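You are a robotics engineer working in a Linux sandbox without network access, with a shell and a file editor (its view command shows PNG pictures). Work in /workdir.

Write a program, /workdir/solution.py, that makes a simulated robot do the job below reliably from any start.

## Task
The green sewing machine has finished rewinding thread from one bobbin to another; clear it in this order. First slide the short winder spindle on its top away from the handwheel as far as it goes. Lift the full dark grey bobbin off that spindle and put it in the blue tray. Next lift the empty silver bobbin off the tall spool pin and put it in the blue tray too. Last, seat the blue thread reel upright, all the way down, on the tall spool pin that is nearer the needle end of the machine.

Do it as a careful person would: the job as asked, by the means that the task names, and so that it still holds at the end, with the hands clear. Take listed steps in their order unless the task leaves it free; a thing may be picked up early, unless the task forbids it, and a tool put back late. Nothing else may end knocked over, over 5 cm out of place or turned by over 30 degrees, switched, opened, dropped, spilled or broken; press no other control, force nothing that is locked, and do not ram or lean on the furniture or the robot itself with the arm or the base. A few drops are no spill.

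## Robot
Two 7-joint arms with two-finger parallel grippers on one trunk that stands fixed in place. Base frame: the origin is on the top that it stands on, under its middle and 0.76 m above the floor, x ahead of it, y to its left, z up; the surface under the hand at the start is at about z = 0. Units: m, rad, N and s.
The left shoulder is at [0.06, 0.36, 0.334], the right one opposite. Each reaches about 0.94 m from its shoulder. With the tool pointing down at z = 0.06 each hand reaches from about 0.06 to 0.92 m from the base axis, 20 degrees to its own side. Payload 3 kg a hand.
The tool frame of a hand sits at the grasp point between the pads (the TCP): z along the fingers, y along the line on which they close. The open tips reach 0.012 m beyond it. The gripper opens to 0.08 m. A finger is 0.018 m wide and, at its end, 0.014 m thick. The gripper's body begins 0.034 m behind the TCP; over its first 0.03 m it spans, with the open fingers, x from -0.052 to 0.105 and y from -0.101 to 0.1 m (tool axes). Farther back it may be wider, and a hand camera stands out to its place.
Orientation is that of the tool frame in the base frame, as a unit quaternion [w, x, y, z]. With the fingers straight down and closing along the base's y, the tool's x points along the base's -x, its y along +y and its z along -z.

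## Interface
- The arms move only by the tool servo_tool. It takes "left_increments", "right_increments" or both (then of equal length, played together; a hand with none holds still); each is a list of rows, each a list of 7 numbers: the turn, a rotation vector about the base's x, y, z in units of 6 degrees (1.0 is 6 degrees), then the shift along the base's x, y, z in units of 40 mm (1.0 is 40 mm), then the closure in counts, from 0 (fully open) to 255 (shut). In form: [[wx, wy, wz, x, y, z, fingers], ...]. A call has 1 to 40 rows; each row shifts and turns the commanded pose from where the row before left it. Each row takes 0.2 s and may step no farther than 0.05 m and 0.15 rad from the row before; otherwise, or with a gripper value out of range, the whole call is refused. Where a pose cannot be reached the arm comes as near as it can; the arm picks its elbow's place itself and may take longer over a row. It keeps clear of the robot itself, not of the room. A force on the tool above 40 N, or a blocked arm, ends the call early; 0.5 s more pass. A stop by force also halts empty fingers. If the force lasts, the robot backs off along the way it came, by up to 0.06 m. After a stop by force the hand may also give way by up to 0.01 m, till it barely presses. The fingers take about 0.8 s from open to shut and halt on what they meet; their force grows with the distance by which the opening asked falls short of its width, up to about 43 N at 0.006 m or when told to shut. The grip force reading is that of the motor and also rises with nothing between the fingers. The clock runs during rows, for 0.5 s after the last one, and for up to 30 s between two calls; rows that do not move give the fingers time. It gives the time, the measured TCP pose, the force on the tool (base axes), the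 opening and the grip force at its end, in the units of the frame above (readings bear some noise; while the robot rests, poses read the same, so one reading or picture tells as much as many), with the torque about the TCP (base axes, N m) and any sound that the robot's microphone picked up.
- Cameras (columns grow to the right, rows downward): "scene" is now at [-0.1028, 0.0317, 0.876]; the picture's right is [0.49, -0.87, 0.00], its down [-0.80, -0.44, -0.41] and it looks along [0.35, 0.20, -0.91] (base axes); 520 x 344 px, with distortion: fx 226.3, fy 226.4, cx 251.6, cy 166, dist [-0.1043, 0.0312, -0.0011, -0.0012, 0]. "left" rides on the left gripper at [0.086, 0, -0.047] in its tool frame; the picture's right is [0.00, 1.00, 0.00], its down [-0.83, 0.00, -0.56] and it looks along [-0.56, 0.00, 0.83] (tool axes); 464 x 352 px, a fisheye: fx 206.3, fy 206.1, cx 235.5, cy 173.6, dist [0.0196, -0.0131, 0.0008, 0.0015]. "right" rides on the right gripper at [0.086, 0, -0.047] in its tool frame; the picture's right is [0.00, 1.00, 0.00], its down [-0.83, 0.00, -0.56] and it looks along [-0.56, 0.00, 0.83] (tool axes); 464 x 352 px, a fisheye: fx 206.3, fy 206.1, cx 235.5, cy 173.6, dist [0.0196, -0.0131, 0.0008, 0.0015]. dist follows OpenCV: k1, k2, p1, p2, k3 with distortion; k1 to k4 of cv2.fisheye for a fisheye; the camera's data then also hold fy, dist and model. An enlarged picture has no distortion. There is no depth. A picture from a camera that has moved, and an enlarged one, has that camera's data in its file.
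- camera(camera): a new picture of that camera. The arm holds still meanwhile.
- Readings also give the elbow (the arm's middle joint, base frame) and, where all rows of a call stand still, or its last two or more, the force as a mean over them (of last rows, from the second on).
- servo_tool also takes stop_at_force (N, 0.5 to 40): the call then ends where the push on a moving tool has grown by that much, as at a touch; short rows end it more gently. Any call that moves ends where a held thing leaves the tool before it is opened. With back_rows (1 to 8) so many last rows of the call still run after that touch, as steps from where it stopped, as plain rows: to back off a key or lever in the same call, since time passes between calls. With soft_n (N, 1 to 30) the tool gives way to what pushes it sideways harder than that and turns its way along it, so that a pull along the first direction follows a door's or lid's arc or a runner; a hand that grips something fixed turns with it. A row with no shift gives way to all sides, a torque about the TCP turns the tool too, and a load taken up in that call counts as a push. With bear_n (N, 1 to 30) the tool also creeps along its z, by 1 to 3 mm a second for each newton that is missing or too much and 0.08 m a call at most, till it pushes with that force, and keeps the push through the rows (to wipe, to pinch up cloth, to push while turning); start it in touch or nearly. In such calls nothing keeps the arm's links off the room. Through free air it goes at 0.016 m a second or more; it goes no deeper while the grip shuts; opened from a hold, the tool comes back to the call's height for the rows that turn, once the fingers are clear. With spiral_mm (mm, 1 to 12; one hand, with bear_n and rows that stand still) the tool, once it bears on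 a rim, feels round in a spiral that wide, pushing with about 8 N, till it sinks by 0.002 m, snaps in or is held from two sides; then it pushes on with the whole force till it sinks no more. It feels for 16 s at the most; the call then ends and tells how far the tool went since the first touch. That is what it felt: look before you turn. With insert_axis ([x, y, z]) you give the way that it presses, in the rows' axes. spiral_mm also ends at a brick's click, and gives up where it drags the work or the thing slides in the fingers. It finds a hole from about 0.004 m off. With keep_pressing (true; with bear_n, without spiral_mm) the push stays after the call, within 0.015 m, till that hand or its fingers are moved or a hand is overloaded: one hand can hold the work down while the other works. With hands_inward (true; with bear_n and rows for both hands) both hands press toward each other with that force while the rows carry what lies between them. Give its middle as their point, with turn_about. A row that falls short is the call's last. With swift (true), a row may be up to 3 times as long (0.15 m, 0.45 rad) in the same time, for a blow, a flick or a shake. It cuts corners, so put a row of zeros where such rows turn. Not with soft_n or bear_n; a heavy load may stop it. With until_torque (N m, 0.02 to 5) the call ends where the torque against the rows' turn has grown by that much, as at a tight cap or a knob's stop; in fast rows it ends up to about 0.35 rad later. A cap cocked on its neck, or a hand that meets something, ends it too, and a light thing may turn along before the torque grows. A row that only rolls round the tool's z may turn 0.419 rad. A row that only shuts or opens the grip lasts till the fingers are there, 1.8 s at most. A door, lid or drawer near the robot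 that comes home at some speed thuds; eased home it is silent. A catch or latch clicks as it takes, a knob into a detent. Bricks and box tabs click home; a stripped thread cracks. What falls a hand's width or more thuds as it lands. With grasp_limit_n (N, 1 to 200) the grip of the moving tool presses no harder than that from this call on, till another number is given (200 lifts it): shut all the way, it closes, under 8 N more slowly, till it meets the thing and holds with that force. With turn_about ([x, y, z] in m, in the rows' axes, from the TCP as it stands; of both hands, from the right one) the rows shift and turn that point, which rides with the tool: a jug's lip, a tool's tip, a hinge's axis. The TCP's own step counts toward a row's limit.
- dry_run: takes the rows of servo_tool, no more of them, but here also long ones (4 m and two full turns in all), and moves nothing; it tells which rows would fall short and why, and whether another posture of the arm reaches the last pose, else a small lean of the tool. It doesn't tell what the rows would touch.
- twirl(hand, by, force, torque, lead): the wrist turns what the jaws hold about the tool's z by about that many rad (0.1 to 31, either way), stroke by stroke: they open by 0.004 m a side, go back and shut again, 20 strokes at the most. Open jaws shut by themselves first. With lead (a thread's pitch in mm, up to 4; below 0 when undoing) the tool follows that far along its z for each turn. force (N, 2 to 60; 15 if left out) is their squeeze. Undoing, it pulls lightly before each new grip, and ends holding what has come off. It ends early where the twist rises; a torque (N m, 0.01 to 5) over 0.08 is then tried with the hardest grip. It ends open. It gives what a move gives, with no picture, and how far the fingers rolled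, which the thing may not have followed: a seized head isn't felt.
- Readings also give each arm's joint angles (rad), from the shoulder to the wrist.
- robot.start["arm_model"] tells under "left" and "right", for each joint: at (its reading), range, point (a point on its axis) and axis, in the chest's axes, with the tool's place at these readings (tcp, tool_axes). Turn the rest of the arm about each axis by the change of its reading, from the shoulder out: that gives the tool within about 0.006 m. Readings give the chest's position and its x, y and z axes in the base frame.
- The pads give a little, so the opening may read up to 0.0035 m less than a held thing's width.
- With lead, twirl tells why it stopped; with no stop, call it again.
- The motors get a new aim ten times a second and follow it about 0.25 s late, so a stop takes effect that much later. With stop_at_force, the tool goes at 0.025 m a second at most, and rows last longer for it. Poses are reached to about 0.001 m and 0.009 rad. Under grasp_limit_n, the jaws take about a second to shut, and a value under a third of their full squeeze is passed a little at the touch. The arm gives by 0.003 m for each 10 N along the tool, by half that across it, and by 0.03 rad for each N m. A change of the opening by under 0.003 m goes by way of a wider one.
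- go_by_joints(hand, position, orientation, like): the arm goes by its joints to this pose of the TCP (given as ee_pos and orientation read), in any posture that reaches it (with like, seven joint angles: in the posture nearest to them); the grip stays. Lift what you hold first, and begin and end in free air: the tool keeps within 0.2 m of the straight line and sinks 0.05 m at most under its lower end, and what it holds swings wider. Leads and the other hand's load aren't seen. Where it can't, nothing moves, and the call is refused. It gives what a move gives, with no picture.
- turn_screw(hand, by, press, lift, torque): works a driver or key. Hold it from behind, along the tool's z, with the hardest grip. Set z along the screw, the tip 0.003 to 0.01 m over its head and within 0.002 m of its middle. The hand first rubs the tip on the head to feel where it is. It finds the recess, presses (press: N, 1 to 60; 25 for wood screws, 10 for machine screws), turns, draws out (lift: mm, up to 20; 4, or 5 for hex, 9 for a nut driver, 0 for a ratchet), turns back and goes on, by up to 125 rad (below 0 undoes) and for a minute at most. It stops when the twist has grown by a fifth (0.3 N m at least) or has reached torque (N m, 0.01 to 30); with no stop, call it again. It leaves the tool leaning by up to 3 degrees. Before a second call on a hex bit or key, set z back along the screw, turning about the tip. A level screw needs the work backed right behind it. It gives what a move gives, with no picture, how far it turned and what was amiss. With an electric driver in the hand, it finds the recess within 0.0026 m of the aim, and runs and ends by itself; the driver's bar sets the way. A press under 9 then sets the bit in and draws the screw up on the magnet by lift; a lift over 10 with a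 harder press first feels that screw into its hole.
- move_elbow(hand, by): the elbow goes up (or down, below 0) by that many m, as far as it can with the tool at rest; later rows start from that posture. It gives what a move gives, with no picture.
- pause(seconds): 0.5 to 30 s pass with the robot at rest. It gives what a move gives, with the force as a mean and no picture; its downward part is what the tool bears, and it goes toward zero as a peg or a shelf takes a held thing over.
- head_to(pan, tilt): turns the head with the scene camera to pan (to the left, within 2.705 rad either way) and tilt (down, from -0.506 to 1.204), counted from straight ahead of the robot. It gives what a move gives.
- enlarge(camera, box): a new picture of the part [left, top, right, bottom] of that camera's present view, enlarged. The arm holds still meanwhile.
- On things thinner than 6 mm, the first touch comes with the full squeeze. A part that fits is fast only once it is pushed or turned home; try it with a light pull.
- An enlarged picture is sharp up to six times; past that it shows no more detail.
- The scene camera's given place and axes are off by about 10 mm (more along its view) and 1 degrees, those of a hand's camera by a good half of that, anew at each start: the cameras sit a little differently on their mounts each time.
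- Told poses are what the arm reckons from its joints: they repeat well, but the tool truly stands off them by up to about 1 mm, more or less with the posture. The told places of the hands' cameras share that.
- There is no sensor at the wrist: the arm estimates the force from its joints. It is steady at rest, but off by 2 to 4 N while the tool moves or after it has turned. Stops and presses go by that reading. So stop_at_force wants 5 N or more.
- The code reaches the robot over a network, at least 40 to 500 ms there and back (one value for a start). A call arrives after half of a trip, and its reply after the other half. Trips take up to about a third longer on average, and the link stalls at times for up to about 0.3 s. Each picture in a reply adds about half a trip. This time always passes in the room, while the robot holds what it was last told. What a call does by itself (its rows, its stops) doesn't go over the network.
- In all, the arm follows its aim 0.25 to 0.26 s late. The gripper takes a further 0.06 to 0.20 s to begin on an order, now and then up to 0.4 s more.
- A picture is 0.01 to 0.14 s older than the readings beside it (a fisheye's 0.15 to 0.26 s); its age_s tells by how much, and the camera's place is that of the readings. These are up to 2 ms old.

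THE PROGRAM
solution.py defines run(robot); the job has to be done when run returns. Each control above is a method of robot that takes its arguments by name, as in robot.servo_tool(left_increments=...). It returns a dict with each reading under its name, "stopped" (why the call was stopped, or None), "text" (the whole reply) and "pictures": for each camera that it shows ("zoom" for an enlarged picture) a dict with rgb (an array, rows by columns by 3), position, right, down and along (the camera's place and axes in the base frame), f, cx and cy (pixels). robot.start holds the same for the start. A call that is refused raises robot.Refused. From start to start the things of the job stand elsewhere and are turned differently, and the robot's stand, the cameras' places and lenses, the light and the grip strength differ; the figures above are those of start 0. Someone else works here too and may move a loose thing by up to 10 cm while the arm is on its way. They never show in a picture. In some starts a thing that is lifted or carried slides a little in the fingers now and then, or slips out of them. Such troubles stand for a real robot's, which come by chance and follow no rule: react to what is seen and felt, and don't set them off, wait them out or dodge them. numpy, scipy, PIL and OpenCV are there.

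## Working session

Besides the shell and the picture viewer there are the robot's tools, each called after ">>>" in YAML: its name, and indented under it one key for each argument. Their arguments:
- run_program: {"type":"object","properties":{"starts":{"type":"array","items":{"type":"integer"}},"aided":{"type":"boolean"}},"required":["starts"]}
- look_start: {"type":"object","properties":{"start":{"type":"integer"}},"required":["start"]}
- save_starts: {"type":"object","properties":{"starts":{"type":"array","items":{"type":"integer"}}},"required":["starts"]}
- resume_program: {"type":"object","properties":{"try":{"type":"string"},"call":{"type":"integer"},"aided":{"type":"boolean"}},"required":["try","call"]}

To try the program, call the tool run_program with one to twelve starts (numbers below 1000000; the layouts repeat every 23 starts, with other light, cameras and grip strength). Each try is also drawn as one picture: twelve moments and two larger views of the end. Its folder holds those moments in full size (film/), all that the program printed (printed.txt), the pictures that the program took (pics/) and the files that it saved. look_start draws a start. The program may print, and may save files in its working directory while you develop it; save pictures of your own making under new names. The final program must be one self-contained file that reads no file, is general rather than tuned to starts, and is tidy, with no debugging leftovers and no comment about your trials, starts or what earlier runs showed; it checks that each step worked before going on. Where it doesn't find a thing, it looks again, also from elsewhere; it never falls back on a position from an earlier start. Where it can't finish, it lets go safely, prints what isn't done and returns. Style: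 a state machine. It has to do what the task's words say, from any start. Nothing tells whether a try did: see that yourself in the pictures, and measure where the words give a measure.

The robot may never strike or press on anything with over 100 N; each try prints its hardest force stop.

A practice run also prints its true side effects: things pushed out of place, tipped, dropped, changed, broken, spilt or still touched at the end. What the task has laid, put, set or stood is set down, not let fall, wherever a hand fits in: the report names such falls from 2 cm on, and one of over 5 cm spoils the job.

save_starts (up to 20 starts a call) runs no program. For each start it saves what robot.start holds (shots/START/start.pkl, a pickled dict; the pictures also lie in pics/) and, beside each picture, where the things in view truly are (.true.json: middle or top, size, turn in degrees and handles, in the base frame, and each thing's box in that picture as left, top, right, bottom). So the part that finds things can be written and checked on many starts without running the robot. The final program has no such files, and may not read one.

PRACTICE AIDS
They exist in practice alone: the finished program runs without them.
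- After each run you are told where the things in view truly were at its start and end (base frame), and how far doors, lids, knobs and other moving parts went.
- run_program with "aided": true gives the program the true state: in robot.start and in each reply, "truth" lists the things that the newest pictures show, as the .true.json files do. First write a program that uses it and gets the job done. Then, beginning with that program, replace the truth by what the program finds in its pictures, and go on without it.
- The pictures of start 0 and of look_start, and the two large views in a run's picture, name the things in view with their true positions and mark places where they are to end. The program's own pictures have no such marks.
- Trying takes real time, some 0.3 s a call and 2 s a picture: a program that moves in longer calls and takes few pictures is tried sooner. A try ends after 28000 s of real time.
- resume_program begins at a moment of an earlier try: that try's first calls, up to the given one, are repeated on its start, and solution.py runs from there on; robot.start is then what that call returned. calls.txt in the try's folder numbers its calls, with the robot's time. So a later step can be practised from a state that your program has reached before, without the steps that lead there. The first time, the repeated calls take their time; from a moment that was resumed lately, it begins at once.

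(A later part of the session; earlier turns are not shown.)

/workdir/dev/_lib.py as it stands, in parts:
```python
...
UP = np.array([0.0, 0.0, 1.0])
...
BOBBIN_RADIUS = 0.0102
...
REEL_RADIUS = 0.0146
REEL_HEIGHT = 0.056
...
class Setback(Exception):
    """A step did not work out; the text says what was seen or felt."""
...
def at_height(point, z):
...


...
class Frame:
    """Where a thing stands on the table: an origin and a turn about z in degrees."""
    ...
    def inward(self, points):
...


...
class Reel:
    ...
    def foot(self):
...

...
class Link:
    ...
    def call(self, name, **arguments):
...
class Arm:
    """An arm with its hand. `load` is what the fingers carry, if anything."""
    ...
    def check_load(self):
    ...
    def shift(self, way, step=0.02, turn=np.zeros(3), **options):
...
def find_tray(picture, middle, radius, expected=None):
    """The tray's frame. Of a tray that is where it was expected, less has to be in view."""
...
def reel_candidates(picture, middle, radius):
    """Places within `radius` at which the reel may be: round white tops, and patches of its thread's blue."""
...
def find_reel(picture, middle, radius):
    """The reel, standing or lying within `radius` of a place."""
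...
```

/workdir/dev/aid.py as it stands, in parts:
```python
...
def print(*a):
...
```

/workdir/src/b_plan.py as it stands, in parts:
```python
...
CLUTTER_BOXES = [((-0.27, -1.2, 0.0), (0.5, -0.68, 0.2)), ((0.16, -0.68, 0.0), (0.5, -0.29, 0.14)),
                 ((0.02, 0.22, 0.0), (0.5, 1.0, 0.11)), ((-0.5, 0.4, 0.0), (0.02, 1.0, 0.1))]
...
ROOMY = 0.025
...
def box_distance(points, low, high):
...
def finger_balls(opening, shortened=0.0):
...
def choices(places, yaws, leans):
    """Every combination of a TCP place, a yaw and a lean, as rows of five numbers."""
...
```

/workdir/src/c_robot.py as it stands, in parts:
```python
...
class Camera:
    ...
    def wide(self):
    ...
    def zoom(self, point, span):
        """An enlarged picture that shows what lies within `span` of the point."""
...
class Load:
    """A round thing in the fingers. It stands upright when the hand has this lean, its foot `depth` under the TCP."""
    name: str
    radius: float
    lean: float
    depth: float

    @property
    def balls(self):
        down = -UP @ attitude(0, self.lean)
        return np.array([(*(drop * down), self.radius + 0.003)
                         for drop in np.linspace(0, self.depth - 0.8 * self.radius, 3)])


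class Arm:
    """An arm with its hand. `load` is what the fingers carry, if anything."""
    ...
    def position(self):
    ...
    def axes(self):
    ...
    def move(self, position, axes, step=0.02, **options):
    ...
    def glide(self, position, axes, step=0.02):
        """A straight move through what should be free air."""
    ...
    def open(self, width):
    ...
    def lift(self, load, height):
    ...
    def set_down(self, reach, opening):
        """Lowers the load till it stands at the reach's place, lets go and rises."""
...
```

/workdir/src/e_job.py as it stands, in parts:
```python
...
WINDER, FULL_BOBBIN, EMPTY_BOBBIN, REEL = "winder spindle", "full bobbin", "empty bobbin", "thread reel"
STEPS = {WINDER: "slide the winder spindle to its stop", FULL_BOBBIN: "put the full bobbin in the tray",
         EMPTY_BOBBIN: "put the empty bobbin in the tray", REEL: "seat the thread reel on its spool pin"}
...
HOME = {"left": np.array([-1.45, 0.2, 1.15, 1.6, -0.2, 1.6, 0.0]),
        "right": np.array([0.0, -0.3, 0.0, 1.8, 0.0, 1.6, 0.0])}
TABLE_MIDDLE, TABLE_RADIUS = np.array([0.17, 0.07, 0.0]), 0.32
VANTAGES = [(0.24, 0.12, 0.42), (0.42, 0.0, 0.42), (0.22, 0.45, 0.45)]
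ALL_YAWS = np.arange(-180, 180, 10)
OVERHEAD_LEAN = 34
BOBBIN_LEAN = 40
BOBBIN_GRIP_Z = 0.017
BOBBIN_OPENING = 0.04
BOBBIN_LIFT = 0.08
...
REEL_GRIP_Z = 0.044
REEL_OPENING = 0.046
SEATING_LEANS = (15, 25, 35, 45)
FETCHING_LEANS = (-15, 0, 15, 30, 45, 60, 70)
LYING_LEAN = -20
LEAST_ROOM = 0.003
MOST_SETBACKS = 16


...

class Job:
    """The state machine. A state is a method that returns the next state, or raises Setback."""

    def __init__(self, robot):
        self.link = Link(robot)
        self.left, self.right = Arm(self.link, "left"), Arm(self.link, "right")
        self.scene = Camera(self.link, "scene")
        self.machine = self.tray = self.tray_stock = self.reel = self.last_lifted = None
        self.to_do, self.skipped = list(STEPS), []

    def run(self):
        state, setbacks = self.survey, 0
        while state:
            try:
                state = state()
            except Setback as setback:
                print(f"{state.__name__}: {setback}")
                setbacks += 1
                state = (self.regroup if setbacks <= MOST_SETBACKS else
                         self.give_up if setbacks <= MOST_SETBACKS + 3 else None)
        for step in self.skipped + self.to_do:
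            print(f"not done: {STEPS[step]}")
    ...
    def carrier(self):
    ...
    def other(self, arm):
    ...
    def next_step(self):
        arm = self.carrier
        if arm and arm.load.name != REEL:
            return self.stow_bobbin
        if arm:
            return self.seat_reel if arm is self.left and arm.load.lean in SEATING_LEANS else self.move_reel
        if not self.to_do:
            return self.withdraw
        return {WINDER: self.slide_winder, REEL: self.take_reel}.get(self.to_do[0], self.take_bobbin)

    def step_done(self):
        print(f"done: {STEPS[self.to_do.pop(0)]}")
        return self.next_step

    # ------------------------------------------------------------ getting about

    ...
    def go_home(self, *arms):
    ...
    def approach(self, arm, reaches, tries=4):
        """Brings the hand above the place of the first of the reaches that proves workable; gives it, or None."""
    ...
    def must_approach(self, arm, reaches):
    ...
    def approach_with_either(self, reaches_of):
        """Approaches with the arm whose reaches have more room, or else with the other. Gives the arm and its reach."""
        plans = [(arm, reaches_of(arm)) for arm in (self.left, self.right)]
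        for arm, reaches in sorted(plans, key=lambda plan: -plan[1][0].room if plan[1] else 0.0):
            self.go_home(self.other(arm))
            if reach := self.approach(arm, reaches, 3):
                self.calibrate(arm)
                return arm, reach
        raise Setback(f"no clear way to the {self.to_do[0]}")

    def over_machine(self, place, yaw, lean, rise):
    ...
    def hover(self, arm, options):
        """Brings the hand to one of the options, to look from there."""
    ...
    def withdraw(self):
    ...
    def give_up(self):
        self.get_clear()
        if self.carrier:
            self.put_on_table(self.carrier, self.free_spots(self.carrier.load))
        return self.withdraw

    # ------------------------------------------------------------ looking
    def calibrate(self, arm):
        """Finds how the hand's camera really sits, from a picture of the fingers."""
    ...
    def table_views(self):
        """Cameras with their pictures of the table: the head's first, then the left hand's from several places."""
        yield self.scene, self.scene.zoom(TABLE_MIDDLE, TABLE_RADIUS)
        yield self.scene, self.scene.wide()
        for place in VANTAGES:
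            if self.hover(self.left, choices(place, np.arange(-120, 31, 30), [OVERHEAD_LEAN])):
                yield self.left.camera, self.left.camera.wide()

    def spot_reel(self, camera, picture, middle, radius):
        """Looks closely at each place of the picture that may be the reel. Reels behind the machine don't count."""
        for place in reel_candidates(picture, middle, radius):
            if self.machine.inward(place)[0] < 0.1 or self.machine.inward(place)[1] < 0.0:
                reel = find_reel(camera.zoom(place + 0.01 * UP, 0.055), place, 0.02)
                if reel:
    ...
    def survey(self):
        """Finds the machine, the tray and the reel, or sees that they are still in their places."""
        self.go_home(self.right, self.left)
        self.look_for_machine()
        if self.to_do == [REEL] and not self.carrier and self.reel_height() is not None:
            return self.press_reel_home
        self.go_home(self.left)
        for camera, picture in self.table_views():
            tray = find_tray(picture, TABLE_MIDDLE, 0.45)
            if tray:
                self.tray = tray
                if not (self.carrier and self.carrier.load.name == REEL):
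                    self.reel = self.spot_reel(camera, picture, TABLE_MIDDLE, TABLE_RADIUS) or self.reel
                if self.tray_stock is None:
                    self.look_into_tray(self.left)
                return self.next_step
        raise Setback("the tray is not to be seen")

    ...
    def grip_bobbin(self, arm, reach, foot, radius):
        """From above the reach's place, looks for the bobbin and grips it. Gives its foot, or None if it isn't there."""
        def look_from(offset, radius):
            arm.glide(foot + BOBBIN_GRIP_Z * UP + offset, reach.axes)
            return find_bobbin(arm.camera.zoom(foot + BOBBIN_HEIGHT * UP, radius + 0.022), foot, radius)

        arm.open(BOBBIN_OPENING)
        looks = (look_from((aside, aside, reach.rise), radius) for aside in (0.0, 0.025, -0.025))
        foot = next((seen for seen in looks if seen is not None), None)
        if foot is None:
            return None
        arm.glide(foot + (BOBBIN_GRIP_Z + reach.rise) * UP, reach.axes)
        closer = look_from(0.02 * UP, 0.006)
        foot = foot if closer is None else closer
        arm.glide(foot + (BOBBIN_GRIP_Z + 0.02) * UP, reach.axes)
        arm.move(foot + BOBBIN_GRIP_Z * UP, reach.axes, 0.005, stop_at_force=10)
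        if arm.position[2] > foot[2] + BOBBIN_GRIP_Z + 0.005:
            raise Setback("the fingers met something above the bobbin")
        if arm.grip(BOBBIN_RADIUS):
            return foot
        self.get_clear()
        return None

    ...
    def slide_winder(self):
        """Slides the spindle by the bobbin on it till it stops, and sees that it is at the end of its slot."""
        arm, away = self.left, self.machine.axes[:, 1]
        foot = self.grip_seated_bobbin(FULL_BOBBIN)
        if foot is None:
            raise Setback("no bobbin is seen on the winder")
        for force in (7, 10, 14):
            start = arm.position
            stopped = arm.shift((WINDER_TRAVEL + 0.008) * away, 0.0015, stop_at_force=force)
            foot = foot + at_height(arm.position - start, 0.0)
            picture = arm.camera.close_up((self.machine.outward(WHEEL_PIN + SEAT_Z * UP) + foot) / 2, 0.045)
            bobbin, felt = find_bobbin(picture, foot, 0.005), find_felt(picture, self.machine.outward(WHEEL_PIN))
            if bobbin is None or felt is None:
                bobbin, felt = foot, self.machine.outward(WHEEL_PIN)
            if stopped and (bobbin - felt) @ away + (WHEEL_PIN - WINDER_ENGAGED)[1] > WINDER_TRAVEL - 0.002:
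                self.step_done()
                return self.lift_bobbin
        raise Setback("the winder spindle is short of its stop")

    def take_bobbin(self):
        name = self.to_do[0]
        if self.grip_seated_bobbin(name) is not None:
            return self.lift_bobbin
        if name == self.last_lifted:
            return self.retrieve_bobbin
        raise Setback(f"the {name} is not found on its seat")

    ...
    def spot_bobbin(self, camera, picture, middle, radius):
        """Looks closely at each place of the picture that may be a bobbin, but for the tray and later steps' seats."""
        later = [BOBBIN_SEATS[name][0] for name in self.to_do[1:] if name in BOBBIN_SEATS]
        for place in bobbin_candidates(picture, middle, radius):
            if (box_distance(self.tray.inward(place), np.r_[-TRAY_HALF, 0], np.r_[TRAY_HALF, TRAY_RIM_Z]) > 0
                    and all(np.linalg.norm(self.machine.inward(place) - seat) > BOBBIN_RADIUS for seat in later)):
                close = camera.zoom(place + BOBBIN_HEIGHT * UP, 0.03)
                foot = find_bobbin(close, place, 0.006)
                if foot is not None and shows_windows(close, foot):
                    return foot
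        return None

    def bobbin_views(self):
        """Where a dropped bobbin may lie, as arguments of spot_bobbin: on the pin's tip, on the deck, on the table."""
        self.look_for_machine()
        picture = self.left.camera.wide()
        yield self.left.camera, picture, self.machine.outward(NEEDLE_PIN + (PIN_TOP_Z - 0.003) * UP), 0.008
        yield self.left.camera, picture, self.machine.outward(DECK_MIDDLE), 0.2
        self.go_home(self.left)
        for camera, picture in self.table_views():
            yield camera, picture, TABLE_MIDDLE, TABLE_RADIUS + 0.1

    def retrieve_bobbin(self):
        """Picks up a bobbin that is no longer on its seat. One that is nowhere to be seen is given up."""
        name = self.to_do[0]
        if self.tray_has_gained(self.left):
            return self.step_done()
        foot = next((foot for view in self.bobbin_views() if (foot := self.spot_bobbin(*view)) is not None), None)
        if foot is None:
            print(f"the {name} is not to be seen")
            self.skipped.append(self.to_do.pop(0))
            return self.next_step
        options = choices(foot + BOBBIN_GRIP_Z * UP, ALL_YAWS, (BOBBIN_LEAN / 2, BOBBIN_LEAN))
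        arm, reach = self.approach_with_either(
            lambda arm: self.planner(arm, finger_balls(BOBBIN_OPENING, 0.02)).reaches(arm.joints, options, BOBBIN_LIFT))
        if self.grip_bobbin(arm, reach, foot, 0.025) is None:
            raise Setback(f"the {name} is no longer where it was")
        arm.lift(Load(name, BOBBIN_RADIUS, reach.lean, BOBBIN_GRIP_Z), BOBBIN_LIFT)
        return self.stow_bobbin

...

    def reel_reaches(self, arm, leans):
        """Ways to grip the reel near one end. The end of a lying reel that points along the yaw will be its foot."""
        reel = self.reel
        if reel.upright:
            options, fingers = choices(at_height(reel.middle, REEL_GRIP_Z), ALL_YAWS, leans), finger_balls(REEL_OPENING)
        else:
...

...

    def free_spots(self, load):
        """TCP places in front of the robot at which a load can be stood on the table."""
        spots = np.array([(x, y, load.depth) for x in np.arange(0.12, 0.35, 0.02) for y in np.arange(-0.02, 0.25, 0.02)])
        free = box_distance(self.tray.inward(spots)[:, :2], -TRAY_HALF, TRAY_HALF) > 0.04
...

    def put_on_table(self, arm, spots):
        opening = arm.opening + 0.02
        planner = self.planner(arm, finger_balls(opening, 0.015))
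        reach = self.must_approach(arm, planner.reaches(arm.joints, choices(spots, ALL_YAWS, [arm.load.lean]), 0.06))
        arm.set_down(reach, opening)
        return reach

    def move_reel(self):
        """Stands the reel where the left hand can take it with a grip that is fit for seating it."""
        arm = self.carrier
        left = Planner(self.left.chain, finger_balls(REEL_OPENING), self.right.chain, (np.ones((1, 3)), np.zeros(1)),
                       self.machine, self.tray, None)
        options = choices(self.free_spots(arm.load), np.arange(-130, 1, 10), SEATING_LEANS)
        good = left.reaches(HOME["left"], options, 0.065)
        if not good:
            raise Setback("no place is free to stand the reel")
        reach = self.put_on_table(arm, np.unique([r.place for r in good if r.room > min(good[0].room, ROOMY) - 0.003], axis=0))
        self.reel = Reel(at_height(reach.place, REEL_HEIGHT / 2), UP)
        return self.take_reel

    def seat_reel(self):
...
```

```bash
cd /workdir && cat dev/mk.sh dev/aid.py dev/drop2.py dev/cover.py dev/lg.py dev/v3.py; ls; ls dev; diff -r dev/src_v2 src | wc -l
```

```text
#!/bin/bash
# usage: mk.sh [extra files]
cd /workdir; cat src/a_head.py src/b_plan.py src/c_robot.py src/d1_fit.py src/d2_see.py src/e_job.py "$@" > solution.py; python3 -m py_compile solution.py


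# ---- development aids
import pickle, builtins, sys, time
_logf = open("log.txt", "w")
_print = builtins.print
def log(*a):
    _print(*a, file=_logf, flush=True)
def print(*a):
    log("##", *a)
    if not str(a[0]).startswith("done"): _print(*a)
np.set_printoptions(precision=4, suppress=True, linewidth=200)
TRUTH, LOG, KNOWN, NCALL = {}, [], set(), [0]
def _learn(reply):
    t = reply.get("truth")
    if t:
        things = t if isinstance(t, list) else t.get("things", [])
        for th in things:
            if th["name"] == "thread reel" and th["centre"][0] > .45 and th["centre"][1] > .5: continue
            if th["name"] == "bobbin" and not TRUTH.get("bobbin") is None and th is not [t for t in things if t["name"] == "bobbin"][0]:
                TRUTH["red bobbin"] = th; continue
            TRUTH[th["name"]] = th
_call = Link.call
def _call2(self, name, **a):
    NCALL[0] += 1
    try:
        r = _call(self, name, **a)
    except Setback as e:
        log("    REFUSED", str(e)[:200], np.round(a.get("like", 0), 2))
        raise
    _learn(r)
    extra = {k: v for k, v in r.items() if k not in KNOWN and not any(w in k for w in ("mean force", "joints allow", "times; it", "taken", "stopped in row", "every row"))}
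    stop = r.get("stopped")
    s = "right" if "right_increments" in a or a.get("hand") == "right" else "left"
    if stop or (extra and name != "dry_run"):
        log("   ", name, "t", r.get("t"), "at", r.get(s + "_ee_pos"), "F", r.get(s + "_ft_force"), "w", r.get(s + "_gripper_width"), "stopped", stop and ("touch" if "as much as was asked" in stop else stop[:160]), str(extra)[:200])
    if name == "go_by_joints":
        d = np.array(r[a["hand"] + "_joint angles"]) - a["like"]
        if np.abs(d).max() > 0.3: log("    joints off", np.round(a["like"], 2), np.round(d, 2))
    return r
Link.call = _call2
def _save(cls):
    inner = cls.picture
    def picture(self, data):
        p = inner(self, data)
        if cls is Camera and isinstance(self, HandCamera): return p
        f = sys._getframe(1)
        while f.f_code.co_name in ("wide", "zoom", "close_up", "picture", "<genexpr>"): f = f.f_back
        d = dict(data); d["rgb"] = cv2.imencode(".png", np.asarray(d["rgb"], np.uint8))[1]
        LOG.append(1); p.number = len(LOG)
        pickle.dump(dict(tag=f.f_code.co_name, data=d, readings={k: v for k, v in self.link.readings.items() if k != "pictures"}, truth=dict(TRUTH),
                         error=self.error.copy(), cast=self.cast, hand=p.hand), open(f"p{len(LOG):03d}_{f.f_code.co_name}.pkl", "wb"))
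        return p
    cls.picture = picture
_save(Camera); _save(HandCamera)
_SEEN = []
_fit = fit
def fit(*a, **k):
    r = _fit(*a, **k); _SEEN.append(round(float(r[1]), 2)); return r
def _short(r):
    if isinstance(r, Frame): return f"({r.x:.4f} {r.y:.4f} {r.yaw:.1f})"
    if isinstance(r, Reel): return f"{r.middle} {np.round(r.axis, 3)}"
    if isinstance(r, np.ndarray) and r.ndim == 2: return f"{len(r)} points"
    return r
def _watch(name):
    inner = globals()[name]
    def f(picture, *a, **k):
        _SEEN.clear(); t = time.process_time(); r = inner(picture, *a, **k)
        log(f"    p{getattr(picture, 'number', 0)} {name} ->", _short(r), _SEEN, f"{time.process_time() - t:.1f}s"); return r
    globals()[name] = f
for _n in [n for n in globals() if n.startswith("find_")] + ["mount_error", "shows_windows", "tray_contents", "reel_height_on_pin"]: _watch(_n)
def _trace(name):
    inner = getattr(Job, name)
    def f(self, *a, **k):
        r = self.link.readings
        if name == "approach":
            res = inner(self, *a, **k)
            log(f"  [{r['t']}] approach {a[0].side}", res and f"{res.place} yaw {res.yaw:.0f} lean {res.lean} room {res.room:.3f} {np.round(res.entry, 2)}")
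            return res
        log(f"[{r['t']}] call {NCALL[0]} {name} w{r['left_gripper_width']}/{r['right_gripper_width']}")
        return inner(self, *a, **k)
    f.__name__ = name
    setattr(Job, name, f)
for _n in "approach survey regroup slide_winder take_bobbin retrieve_bobbin lift_bobbin stow_bobbin take_reel move_reel seat_reel press_reel_home withdraw give_up".split():
    if hasattr(Job, _n): _trace(_n)
_init = Link.__init__
def _init2(self, robot):
    pics = dict(robot.start.get("pictures", {}))
    last = {}
    for c in ("scene", "left", "right"):
        if c not in pics:
            r = robot.camera(camera=c); pics[c] = r["pictures"][c]; _learn(r)
    if "left_ee_pos" not in robot.start:
        last = robot.pause(seconds=0.5)
    _init(self, robot); self.readings.update(last); self.readings["pictures"] = pics
    KNOWN.update(self.readings.keys()); KNOWN.update(["truth", "stopped", "text", "pictures"]); _learn(robot.start)
Link.__init__ = _init2


# ---- fault injection: drop things now and then
_rng = np.random.default_rng()
_DROPPED = set()
def _slip(arm):
    arm.link.call("servo_tool", **{f"{arm.side}_increments": [[0, 0, 0, 0, 0, 0, int(255 * (1 - (arm.opening + .008) / .08))]] * 4})
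    arm.link.call("servo_tool", **{f"{arm.side}_increments": [[0, 0, 0, 0, 0, 0, 255]] * 5})
    arm.check_load()
_lift = Arm.lift
def _lift2(self, load, height):
    if load.name in _DROPPED: return _lift(self, load, height)
    _DROPPED.add(load.name)
    how = _rng.integers(4)
    if load.name == REEL:
        _lift(self, load, height)
        if how: self.shift(np.zeros(3), turn=self.axes[:, 1] * _rng.choice([-0.5, 0.5]))
    elif how == 0:
        _lift(self, load, _rng.uniform(0.02, 0.06))
    elif how == 1:
        _lift(self, load, height); self.shift(np.array([_rng.uniform(-0.04, -0.015), _rng.uniform(0.0, 0.04), 0])); self.shift(-0.04 * UP)
    else:
        _lift(self, load, height); self.shift(np.array([_rng.uniform(-0.16, -0.12), _rng.uniform(-0.05, 0.0) - 0.1 * (load.name == EMPTY_BOBBIN), 0])); self.shift(-0.1 * UP)
    print("INJECT", load.name, how)
    _slip(self)
Arm.lift = _lift2
"""planner coverage: cover.py KIND PINX PINY"""
import sys, time; sys.path.insert(0,'dev')
from ds import *
L = lib("a_head.py", "b_plan.py", "c_robot.py", "d1_fit.py", "d2_see.py", "e_job.py") if False else None
import importlib.util
src = "".join(open(f"/workdir/src/{n}").read() for n in sorted(os.listdir("/workdir/src")) if n.endswith(".py"))
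import types; L = types.ModuleType("L"); sys.modules["L"] = L; exec(src, L.__dict__)
start = pickle.load(open("shots/0/start.pkl", "rb"))
kind, px, py = sys.argv[1], float(sys.argv[2]), float(sys.argv[3])
machine, tray = L.Frame(px, py, 0), L.Frame(px - .16, py - .332, -5)
chains = {s: L.Chain(start, s) for s in ("left", "right")}
def planner(side, balls):
    o = "right" if side == "left" else "left"
    c, r = chains[o].balls(L.HOME[o][None], np.vstack([L.HAND_BALLS, L.finger_balls(0.08)]))
    return L.Planner(chains[side], balls, chains[o], (c[0], r), machine, tray, None)
def best(options, balls, rise):
    out = []
    for side in chains:
        r = planner(side, balls).reaches(L.HOME[side], options, rise)
        out.append(max([x.room for x in r[:10]], default=-1))
        if out[-1] > .01: break
    return max(out)
rng = np.random.default_rng(0)
ys = np.arange(0.6, -0.11, -0.05); print("      " + "".join(f"{y*100:3.0f}" for y in ys))
for x in np.arange(0.6, -0.09, -0.05):
    row = ""
    for y in ys:
        p = np.array([x, y, 0.0]); loc = machine.inward(p)
        if (L.box_distance(loc, *L.MACHINE_BOXES[0]) < .018 or L.box_distance(tray.inward(p)[:2], -L.TRAY_HALF, L.TRAY_HALF) < .018 or loc[0] > .235
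            or any(L.box_distance(loc, *b) < .01 for b in L.CLUTTER_BOXES) or np.hypot(x, y) < .07 or np.hypot(x - .06, y - .36) < .105 or L.box_distance(p - (.06, .36, 0), (-.155, -.096, 0), (.03, .096, .02)) < .015):
            row += "   "; continue
        if kind == "stand":
            ok = best(L.choices(p + .044 * L.UP, L.ALL_YAWS, L.FETCHING_LEANS), L.finger_balls(.046), .065) > .003
            c = "." if ok else "X"
        elif kind == "bobbin":
            c = "X"
            for name, leans in ((".", (20, 40)), ("o", (-15, 0, 52))):
                if best(L.choices(p + .017 * L.UP, L.ALL_YAWS, leans), L.finger_balls(.04, .02), .08) > .003: c = name; break
        else:
            a = rng.uniform(0, 180); c = "X"; q = p + .0186 * L.UP
            for name, yaws, leans, w in ((".", (a, a - 180), [-20], .046), ("u", (a, a - 180), [52], .046), ("m", (a, a - 180), (0, 20, 35), .046), ("e", (a - 90, a + 90), (-20, 0, 20, 35, 52), .075)):
                if best(L.choices(q, yaws, leans), L.finger_balls(w, .02), .065) > .003: c = name; break
        row += "  " + c
    print(f"{x:5.2f} " + row, flush=True)
"""compact log summary: lg.py RUNGLOB"""
import sys, glob, re
for d in sorted(glob.glob(f"/workdir/runs/{sys.argv[1]}")):
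    try: L = open(d + "/log.txt").read().splitlines()
    except FileNotFoundError: continue
    states, notes, low = [], [], {}
    for l in L:
        m = re.match(r"\[([\d.]+)\] call (\d+) (\w+)", l)
        if m:
            if m[3] not in ("lift_bobbin",): states.append(f"{m[3].split('_')[0]}@{float(m[1]):.0f}/{m[2]}")
            continue
        if l.startswith("##"):
            if not l.startswith("## done"): notes.append(l)
            continue
        m = re.match(r"\s+p(\d+) (\w+) -> (.*) (\[[^\[]*\]) ([\d.]+)s", l)
        if m:
            seen = eval(m[4])
            if m[3].startswith("None"): notes.append(f"p{m[1]} {m[2]} None {seen}")
            elif seen: low[m[2]] = min(low.get(m[2], 1), max(seen))
            continue
        if "approach" in l:
            m = re.search(r"room ([-\d.]+)", l)
            if not m or float(m[1]) < 0.008 or "right" in l: notes.append(l.strip()[:100])
            continue
        if "stopped touch" in l and "heard" not in l: continue
        if "'heard': 'click'" in l: continue
        notes.append(l.strip()[:230])
    print("==", d.split("/")[-1], " ".join(states))
    print("   low:", " ".join(f"{k.replace('find_','')}={v}" for k, v in low.items()))
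    for n in notes: print("   ", n)
"""v3.py COLS SIZE run:pnum ..."""
import sys; sys.path.insert(0,'dev')
from ds import *
cols, size = int(sys.argv[1]), int(sys.argv[2])
rs = []
for a in sys.argv[3:]:
    run, ns = a.split(":")
    for n in ns.split(","):
        rs.append(load(glob.glob(f"/workdir/runs/{run}/p{int(n):03d}_*.pkl")[0]))
sheet([r['data']['rgb'] for r in rs], cols, size, [r['name'].replace('start','')[1:26] for r in rs])
__pycache__
dev
pics
runs
shots
solution.py
src
start0
view
_lib.py
aid.py
c1.py
c2.pkl
c2.py
c3.py
c4.py
c5.py
c6.py
c7.py
c8.py
c9.py
cover.py
d1.py
drop1.py
drop2.py
ds.py
e1.py
e2.py
e3.py
e4.py
e5.py
emu.py
errors.pkl
errors2.pkl
harm.pkl
kin.py
lg.py
lib.py
meas.py
mk.sh
mont.py
o0
o1
off.py
p1.out
p1.py
p2.py
p3.py
probe.py
probe_rec.pkl
sph.py
spot.py
src_v1
src_v2
stub.py
t1.py
t2.py
t3.py
t4.py
t5.py
t6.py
t7.py
t8.py
t_harm.py
t_harm2.py
t_stray.py
t_tray.py
t_tray2.py
t_tray3.py
truth.py
v1.py
v2.py
v3.py
v4.py
286
```

```bash
cd /workdir && cp -r src dev/src_v3 && sed -i 's/(("\.", (a, a - 180), \[-20\], .046), ("u", (a, a - 180), \[52\], .046), ("m", (a, a - 180), (0, 20, 35), .046), ("e", (a - 90, a + 90), (-20, 0, 20, 35, 52), .075))/((".", (a, a - 180), [-20], .046), ("e", (a - 90, a + 90), (-20, 0, 20, 35, 52), .075), ("m", (a, a - 180), (0, 20, 35, 52), .046))/' dev/cover.py && (OPENBLAS_NUM_THREADS=1 timeout 560 python3 dev/cover.py lying 0.34 0.38 > dev/o0 2>&1 & OPENBLAS_NUM_THREADS=1 timeout 560 python3 dev/cover.py lying 0.39 0.31 > dev/o1 2>&1; wait); paste dev/o0 dev/o1
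```

```text
       60 55 50 45 40 35 30 25 20 15 10  5 -0 -5-10	       60 55 50 45 40 35 30 25 20 15 10  5 -0 -5-10
 0.60                                              	 0.60         X  .  .  .  .  .  .  .  .  X         
 0.55      .  .  .  .  .  .  .  .  .               	 0.55         X  e  .  .  .  .  .  .  .  X         
 0.50      e  .  .  .  .  .  .  e  X               	 0.50         X  X  e  e  e  e  .  .  e  X  X  e  .
 0.45      X  e  .  .  e  e  e  e  m  X  X  e  X  e	 0.45                                    .  e  .  e
 0.40                                 e  e  e  .  e	 0.40   X  X                             .  .  .  .
 0.35   X                             e  .  .  .  .	 0.35   X  X                             e  .  .  .
 0.30   X                             .  e  .  .  .	 0.30   e  .                             .  e  .  .
 0.25   X                             e  .  .  .  .	 0.25   .  .  X  X  X  X  X  .  e  X  e            
 0.20   .  X  X  X  X  X  X  X  e  .           .  .	 0.20   .  .  e  X  X  X  X  X  e  e  e           .
 0.15   .  X  X  X        X  X  m  .           e  .	 0.15   .  e  X  X        X  .  .  .  .  .  .  .  .
 0.10   .  e  .              X  .  .  e  e  X  X  .	 0.10   .  .  X              X  e  .  .  m  X  X  e
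 0.05   .  e  X                 e  .  e  X     X  e	 0.05   .  e  X                 .  e  e  X     X  .
-0.00   .  e  X                 m  .  e           X	-0.00   .  e  X                 e  e  e           X
-0.05   .  .  .                 e  .  m  X     X  m	-0.05   .  .  .                 .  .  m  X     X  e
```

```bash
cd /workdir && python3 - <<'EOF'
import re
p='src/e_job.py'; s=open(p).read()
def rep(a,b,n=1):
    global s
    assert s.count(a)==n, (s.count(a), a)
    s=s.replace(a,b)
rep('''TABLE_MIDDLE, TABLE_RADIUS = np.array([0.17, 0.07, 0.0]), 0.32
VANTAGES = [(0.24, 0.12, 0.42), (0.42, 0.0, 0.42), (0.22, 0.45, 0.45)]
''','''TABLE_MIDDLE, TABLE_RADIUS = np.array([0.17, 0.07, 0.0]), 0.42
VANTAGES = [(0.24, 0.12, 0.42), (0.46, 0.0, 0.42), (0.56, 0.35, 0.44), (0.22, 0.45, 0.45)]
''')
rep('''BOBBIN_LEAN = 40
''','''BOBBIN_LEAN = 40
STRAY_LEANS = (0, 20, 40, 52)
''')
rep('''LYING_LEAN = -20
LEAST_ROOM = 0.003
MOST_SETBACKS = 16
''','''RAISING_LEAN = -20
END_TO_END_LEANS = (-20, 0, 20, 35, 50)
LYING_GRIP_Z = REEL_RADIUS + 0.004
LEAST_ROOM = 0.003
STATES_PER_STEP = 30
STATES_TO_GIVE_UP = 3
''')
rep('''class Job:
''','''def reel_grip(reel, yaw, lean):
    """Where the TCP goes to grip the reel in this attitude, and the load that the hand then has. A lying reel is
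    either gripped near one end, to be raised by a quarter turn, or from end to end, to be laid down elsewhere."""
    if reel.upright:
        return at_height(reel.middle, REEL_GRIP_Z), Load(REEL, REEL_RADIUS, lean, REEL_GRIP_Z)
    middle, ahead = at_height(reel.middle, LYING_GRIP_Z), Frame(0, 0, yaw).axes[:, 0]
    if abs(ahead @ reel.axis) > 0.7:
        return middle + (REEL_HEIGHT / 2 - REEL_GRIP_Z) * ahead, Load(REEL, REEL_RADIUS, lean + 90, REEL_GRIP_Z)
    return middle, Load(REEL, REEL_HEIGHT / 2, lean, LYING_GRIP_Z)


class Job:
''')
rep('''        self.to_do, self.skipped = list(STEPS), []

    def run(self):
        state, setbacks = self.survey, 0
        while state:
            try:
                state = state()
            except Setback as setback:
                print(f"{state.__name__}: {setback}")
                setbacks += 1
                state = (self.regroup if setbacks <= MOST_SETBACKS else
                         self.give_up if setbacks <= MOST_SETBACKS + 3 else None)
''','''        self.to_do, self.skipped, self.states_spent = list(STEPS), [], 0

    def run(self):
        state = self.survey
        while state and self.states_spent < STATES_PER_STEP + STATES_TO_GIVE_UP:
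            self.states_spent += 1
            if self.states_spent > STATES_PER_STEP:
                state = self.give_up
            try:
                state = state()
            except (Setback, ValueError, IndexError) as setback:
                print(f"{state.__name__}: {setback}")
                state = self.regroup
''')
rep('''            return self.seat_reel if arm is self.left and arm.load.lean in SEATING_LEANS else self.move_reel
''','''            fit_to_seat = arm is self.left and arm.load.lean in SEATING_LEANS and arm.load.depth == REEL_GRIP_Z
            return self.seat_reel if fit_to_seat else self.move_reel
''')
rep('''        print(f"done: {STEPS[self.to_do.pop(0)]}")
        return self.next_step
''','''        print(f"done: {STEPS[self.to_do.pop(0)]}")
        self.states_spent = 0
        return self.next_step
''')
rep('''        """Approaches with the arm whose reaches have more room, or else with the other. Gives the arm and its reach."""
        plans = [(arm, reaches_of(arm)) for arm in (self.left, self.right)]
        for arm, reaches in sorted(plans, key=lambda plan: -plan[1][0].room if plan[1] else 0.0):
            self.go_home(self.other(arm))
            if reach := self.approach(arm, reaches, 3):
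                self.calibrate(arm)
                return arm, reach
        raise Setback(f"no clear way to the {self.to_do[0]}")
''','''        """Approaches with the arm whose reaches have more room, or else with the other. Gives the arm and its reach,
        or None."""
        self.go_home(self.right, self.left)
        plans = [(arm, reaches_of(arm)) for arm in (self.left, self.right)]
        for arm, reaches in sorted(plans, key=lambda plan: -plan[1][0].room if plan[1] else 0.0):
            self.go_home(self.other(arm))
            if reach := self.approach(arm, reaches, 3):
                self.calibrate(arm)
                return arm, reach
        return None
''')
rep('''            self.put_on_table(self.carrier, self.free_spots(self.carrier.load))
        return self.withdraw
''','''            self.put_on_table(self.carrier, self.free_spots(self.carrier.load))
        self.withdraw()
''')
rep('''        """Cameras with their pictures of the table: the head's first, then the left hand's from several places."""
        yield self.scene, self.scene.zoom(TABLE_MIDDLE, TABLE_RADIUS)
        yield self.scene, self.scene.wide()
        for place in VANTAGES:
            if self.hover(self.left, choices(place, np.arange(-120, 31, 30), [OVERHEAD_LEAN])):
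                yield self.left.camera, self.left.camera.wide()

    def spot_reel(self, camera, picture, middle, radius):
        """Looks closely at each place of the picture that may be the reel. Reels behind the machine don't count."""
        for place in reel_candidates(picture, middle, radius):
            if self.machine.inward(place)[0] < 0.1 or self.machine.inward(place)[1] < 0.0:
''','''        """Views of the table, the head's first and then the left hand's from several places. A view is a camera,
        its picture, and the middle and radius of the ground to be searched in it."""
        yield self.scene, self.scene.zoom(TABLE_MIDDLE, TABLE_RADIUS - 0.1), TABLE_MIDDLE, TABLE_RADIUS
        yield self.scene, self.scene.wide(), TABLE_MIDDLE, TABLE_RADIUS
        for place in VANTAGES:
            if self.hover(self.left, choices(place, np.arange(-120, 31, 30), [OVERHEAD_LEAN])):
                yield self.left.camera, self.left.camera.wide(), at_height(place, 0.0), TABLE_RADIUS - 0.1

    def spot_reel(self, camera, picture, middle, radius):
        """Looks closely at each place of a view that may be the reel. Reels among the other things don't count."""
        for place in reel_candidates(picture, middle, radius):
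            if all(box_distance(self.machine.inward(place), *box) > 0 for box in CLUTTER_BOXES):
''')
rep('''        for camera, picture in self.table_views():
            tray = find_tray(picture, TABLE_MIDDLE, 0.45)
            if tray:
                self.tray = tray
                if not (self.carrier and self.carrier.load.name == REEL):
                    self.reel = self.spot_reel(camera, picture, TABLE_MIDDLE, TABLE_RADIUS) or self.reel
''','''        for view in self.table_views():
            tray = find_tray(*view[1:])
            if tray:
                self.tray = tray
                if not (self.carrier and self.carrier.load.name == REEL):
                    self.reel = self.spot_reel(*view) or self.reel
''')
rep('''        """From above the reach's place, looks for the bobbin and grips it. Gives its foot, or None if it isn't there."""''',
    '''        """From above the reach's place, looks for the bobbin and grips it. Gives its foot, or None without a grip."""''')
rep('''        if arm.position[2] > foot[2] + BOBBIN_GRIP_Z + 0.005:
            raise Setback("the fingers met something above the bobbin")
        if arm.grip(BOBBIN_RADIUS):
''','''        if arm.position[2] < foot[2] + BOBBIN_GRIP_Z + 0.005 and arm.grip(BOBBIN_RADIUS):
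''')
rep('"no bobbin is seen on the winder"','"no bobbin is gripped on the winder"')
rep('f"the {name} is not found on its seat"','f"the {name} is not gripped on its seat"')
rep('''        """Looks closely at each place of the picture that may be a bobbin, but for the tray and later steps' seats."""''',
    '''        """Looks closely at each place of a view that may be a bobbin, but for the tray and later steps' seats."""''')
rep('''        """Where a dropped bobbin may lie, as arguments of spot_bobbin: on the pin's tip, on the deck, on the table."""''',
    '''        """Views of where a dropped bobbin may lie: on the pin's tip, on the deck, on the table."""''')
rep('''        for camera, picture in self.table_views():
            yield camera, picture, TABLE_MIDDLE, TABLE_RADIUS + 0.1
''','''        yield from self.table_views()
''')
rep('''        options = choices(foot + BOBBIN_GRIP_Z * UP, ALL_YAWS, (BOBBIN_LEAN / 2, BOBBIN_LEAN))
        arm, reach = self.approach_with_either(
            lambda arm: self.planner(arm, finger_balls(BOBBIN_OPENING, 0.02)).reaches(arm.joints, options, BOBBIN_LIFT))
        if self.grip_bobbin(arm, reach, foot, 0.025) is None:
            raise Setback(f"the {name} is no longer where it was")
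''','''        options = choices(foot + BOBBIN_GRIP_Z * UP, ALL_YAWS, STRAY_LEANS)
        fingers, bonus = finger_balls(BOBBIN_OPENING, 0.02), 0.01 * (options[:, 4] == BOBBIN_LEAN)
        found = self.approach_with_either(
            lambda arm: self.planner(arm, fingers).reaches(arm.joints, options, BOBBIN_LIFT, bonus))
        if not found:
            raise Setback(f"no clear way to the {name}")
        arm, reach = found
        if self.grip_bobbin(arm, reach, foot, 0.025) is None:
            raise Setback(f"the {name} is not gripped where it was seen")
''')
a=s.index('    def reel_reaches(self'); b=s.index('    def free_spots(self')
s=s[:a]+'''    def reel_reaches(self, arm, yaws, leans):
        reel = self.reel
        options = np.array([(*reel_grip(reel, yaw, lean)[0], yaw, lean) for yaw in yaws for lean in leans])
        fingers = finger_balls(reel_grip(reel, yaws[0], leans[0])[1].opening, 0.0 if reel.upright else 0.018)
        return self.planner(arm, fingers, mind_reel=False).reaches(arm.joints, options, REEL_LIFT,
                                                                   yaw_play=5 if reel.upright else 0)

    def approach_reel(self):
        """Prefers the grip that leads soonest to seating the reel, unless it is cramped. Gives an arm and its reach."""
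        if self.reel.upright:
            reaches = self.reel_reaches(self.left, ALL_YAWS, SEATING_LEANS)
            if reaches and reaches[0].room > 0.014:
                self.go_home(self.right)
                if reach := self.approach(self.left, reaches, 2):
                    return self.left, reach
            grips = [(ALL_YAWS, FETCHING_LEANS)]
        else:
            yaws = np.degrees(np.arctan2(self.reel.axis[1], self.reel.axis[0])) + np.array([0, 180])
            grips = [(yaws, [RAISING_LEAN]), (yaws + 90, END_TO_END_LEANS)]
        for grip in grips:
            if found := self.approach_with_either(lambda arm: self.reel_reaches(arm, *grip)):
                return found
        raise Setback("no clear way to the reel")

    def take_reel(self):
        self.go_home(self.right, self.left)
        self.reel = next((reel for view in self.table_views() if (reel := self.spot_reel(*view))), None)
        if not self.reel:
            raise Setback("the reel is not to be seen")
        for _ in range(4):
            arm, reach = self.approach_reel()
            was = self.reel
            arm.open(reel_grip(was, reach.yaw, reach.lean)[1].opening)
            self.reel = (find_reel(arm.camera.zoom(was.middle + 0.01 * UP, 0.065), was.middle, 0.03)
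                         or self.spot_reel(arm.camera, arm.camera.wide(), was.middle, 0.15))
            if not self.reel:
                raise Setback("the reel is no longer where it was")
            if np.linalg.norm(self.reel.middle - was.middle) < 0.008 and abs(self.reel.axis @ was.axis) > 0.99:
                return self.grip_reel(arm, reach)
        raise Setback("the reel does not stay in its place")

    def grip_reel(self, arm, reach):
        """From above the reel, takes a closer look, grips it and lifts it."""
        was = self.reel
        arm.glide(reel_grip(was, reach.yaw, reach.lean)[0] + 0.035 * UP, reach.axes)
        self.reel = find_reel(arm.camera.zoom(was.middle + 0.01 * UP, 0.05), was.middle, 0.008)
        if not self.reel or self.reel.upright != was.upright:
            raise Setback("the reel is no longer where it was")
        place, load = reel_grip(self.reel, reach.yaw, reach.lean)
        arm.glide(place + 0.035 * UP, reach.axes)
        if arm.move(place, reach.axes, 0.005, stop_at_force=8):
            raise Setback("the fingers met something above the reel")
        if not arm.grip(load.radius):
            raise Setback("the fingers have not closed on the reel")
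        self.reel = None
        arm.lift(load, REEL_LIFT)
        return self.next_step

'''+s[b:]
rep('''REEL_OPENING = 0.046
''','''REEL_OPENING = 0.046
REEL_LIFT = 0.065
''')
rep('''        opening = arm.opening + 0.02
        planner = self.planner(arm, finger_balls(opening, 0.015))
        reach = self.must_approach(arm, planner.reaches(arm.joints, choices(spots, ALL_YAWS, [arm.load.lean]), 0.06))
        arm.set_down(reach, opening)
        return reach
''','''        planner = self.planner(arm, finger_balls(arm.load.opening, 0.018))
        reach = self.must_approach(arm, planner.reaches(arm.joints, choices(spots, ALL_YAWS, [arm.load.lean]), 0.06))
        arm.set_down(reach, arm.load.opening)
''')
rep('''        """Stands the reel where the left hand can take it with a grip that is fit for seating it."""
        arm = self.carrier
''','''        """Puts the reel down where the left hand has room for a grip that is fit for seating it."""
        arm = self.carrier
''')
rep('''        options = choices(self.free_spots(arm.load), np.arange(-130, 1, 10), SEATING_LEANS)
        good = left.reaches(HOME["left"], options, 0.065)
        if not good:
            raise Setback("no place is free to stand the reel")
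        reach = self.put_on_table(arm, np.unique([r.place for r in good if r.room > min(good[0].room, ROOMY) - 0.003], axis=0))
        self.reel = Reel(at_height(reach.place, REEL_HEIGHT / 2), UP)
        return self.take_reel
''','''        options = choices(self.free_spots(REEL_GRIP_Z), np.arange(-130, 1, 10), SEATING_LEANS)
        good = left.reaches(HOME["left"], options, REEL_LIFT)
        if not good:
            raise Setback("no place is free for the reel")
        spots = [at_height(reach.place, arm.load.depth) for reach in good if reach.room > min(good[0].room, ROOMY) - 0.003]
        self.put_on_table(arm, np.unique(spots, axis=0))
        return self.take_reel
''')
rep('''    def free_spots(self, load):
        """TCP places in front of the robot at which a load can be stood on the table."""
        spots = np.array([(x, y, load.depth) for x''','''    def free_spots(self, z):
        """Places at this height in front of the robot, with room on the table under them."""
        spots = np.array([(x, y, z) for x''')
rep('self.free_spots(self.carrier.load))','self.free_spots(self.carrier.load.depth))')
open(p,'w').write(s)

p='src/c_robot.py'; s=open(p).read()
rep('''    """A round thing in the fingers. It stands upright when the hand has this lean, its foot `depth` under the TCP."""
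''','''    """A thing in the fingers. It can be set down when the hand has this lean; its foot is then `depth` under the TCP."""
''')
rep('''    @property
    def balls(self):
''','''    @property
    def opening(self):
        """How wide the fingers open to take it or let it go."""
        return 2 * self.radius + 0.017

    @property
    def balls(self):
''')
open(p,'w').write(s)
EOF
sed -n '/def set_down/,/def travel/p' src/c_robot.py; dev/mk.sh dev/aid.py && echo ok
```

```text
    def set_down(self, reach, opening):
        """Lowers the load till it stands at the reach's place, lets go and rises."""
        self.glide(reach.place + 0.025 * UP, reach.axes, 0.01)
        for _ in range(3):
            self.shift((reach.place[2] - 0.009 - self.position[2]) * UP, 0.002, stop_at_force=6)
            if self.position[2] < reach.place[2] + 0.004:
                break
        if self.position[2] > reach.place[2] + 0.012:
            raise Setback(f"the {self.load.name} met something above its place")
        self.open(opening)
        self.shift(0.07 * UP, 0.01)

    def travel(self, goal):
ok
```

```bash
cd /workdir && python3 - <<'EOF'
p='src/e_job.py'; s=open(p).read()
def rep(a,b,n=1):
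    global s
    assert s.count(a)==n, (s.count(a), a)
    s=s.replace(a,b)
rep('''        arm.set_down(reach, arm.load.opening)
''','''        arm.set_down(reach, arm.load.opening)
        return reach.place
''')
rep('''        self.put_on_table(arm, np.unique(spots, axis=0))
''','''        self.reel = Reel(at_height(self.put_on_table(arm, np.unique(spots, axis=0)), REEL_HEIGHT / 2), UP)
''')
open(p,'w').write(s)
EOF
cat > dev/drop3.py <<'EOF'


# ---- fault injection: let the reel go while the hand moves
_rng = np.random.default_rng()
_DROPPED = set()
_lift = Arm.lift
def _lift2(self, load, height):
    _lift(self, load, height)
    if load.name != REEL or load.name in _DROPPED: return
    _DROPPED.add(load.name)
    try:
        self.shift(_rng.uniform(0.02, 0.1) * UP)
        self.shift(np.zeros(3), turn=self.axes[:, 1] * _rng.choice([-0.3, 0.3]))
    except Setback:
        pass
    a = _rng.uniform(0, 6.28)
    wide = int(255 * (1 - (self.opening + .012) / .08))
    self.link.call("servo_tool", **{f"{self.side}_increments": [[0, 0, 0, .15 * np.cos(a), .15 * np.sin(a), .1, wide]] * 5})
    self.link.call("servo_tool", **{f"{self.side}_increments": [[0, 0, 0, 0, 0, 0, 255]] * 5})
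    print("INJECT", load.name)
    self.check_load()
Arm.lift = _lift2
EOF
cat > dev/onlyreel.py <<'EOF'


_jinit = Job.__init__
def _jinit2(self, robot):
    _jinit(self, robot); self.to_do = [REEL]; self.tray_stock = np.zeros((0, 2))
Job.__init__ = _jinit2
Job.reel_height = lambda self: None
def _stop(self):
    print("READY TO SEAT"); self.put_on_table(self.left, self.free_spots(REEL_GRIP_Z)); self.to_do = []
_stop.__name__ = "seat_reel"
Job.seat_reel = _stop
EOF
dev/mk.sh dev/aid.py dev/drop3.py dev/onlyreel.py; ls runs | tail -5
```

```text
024_start11
024_start13
024_start6
024_start9
025_start9
```

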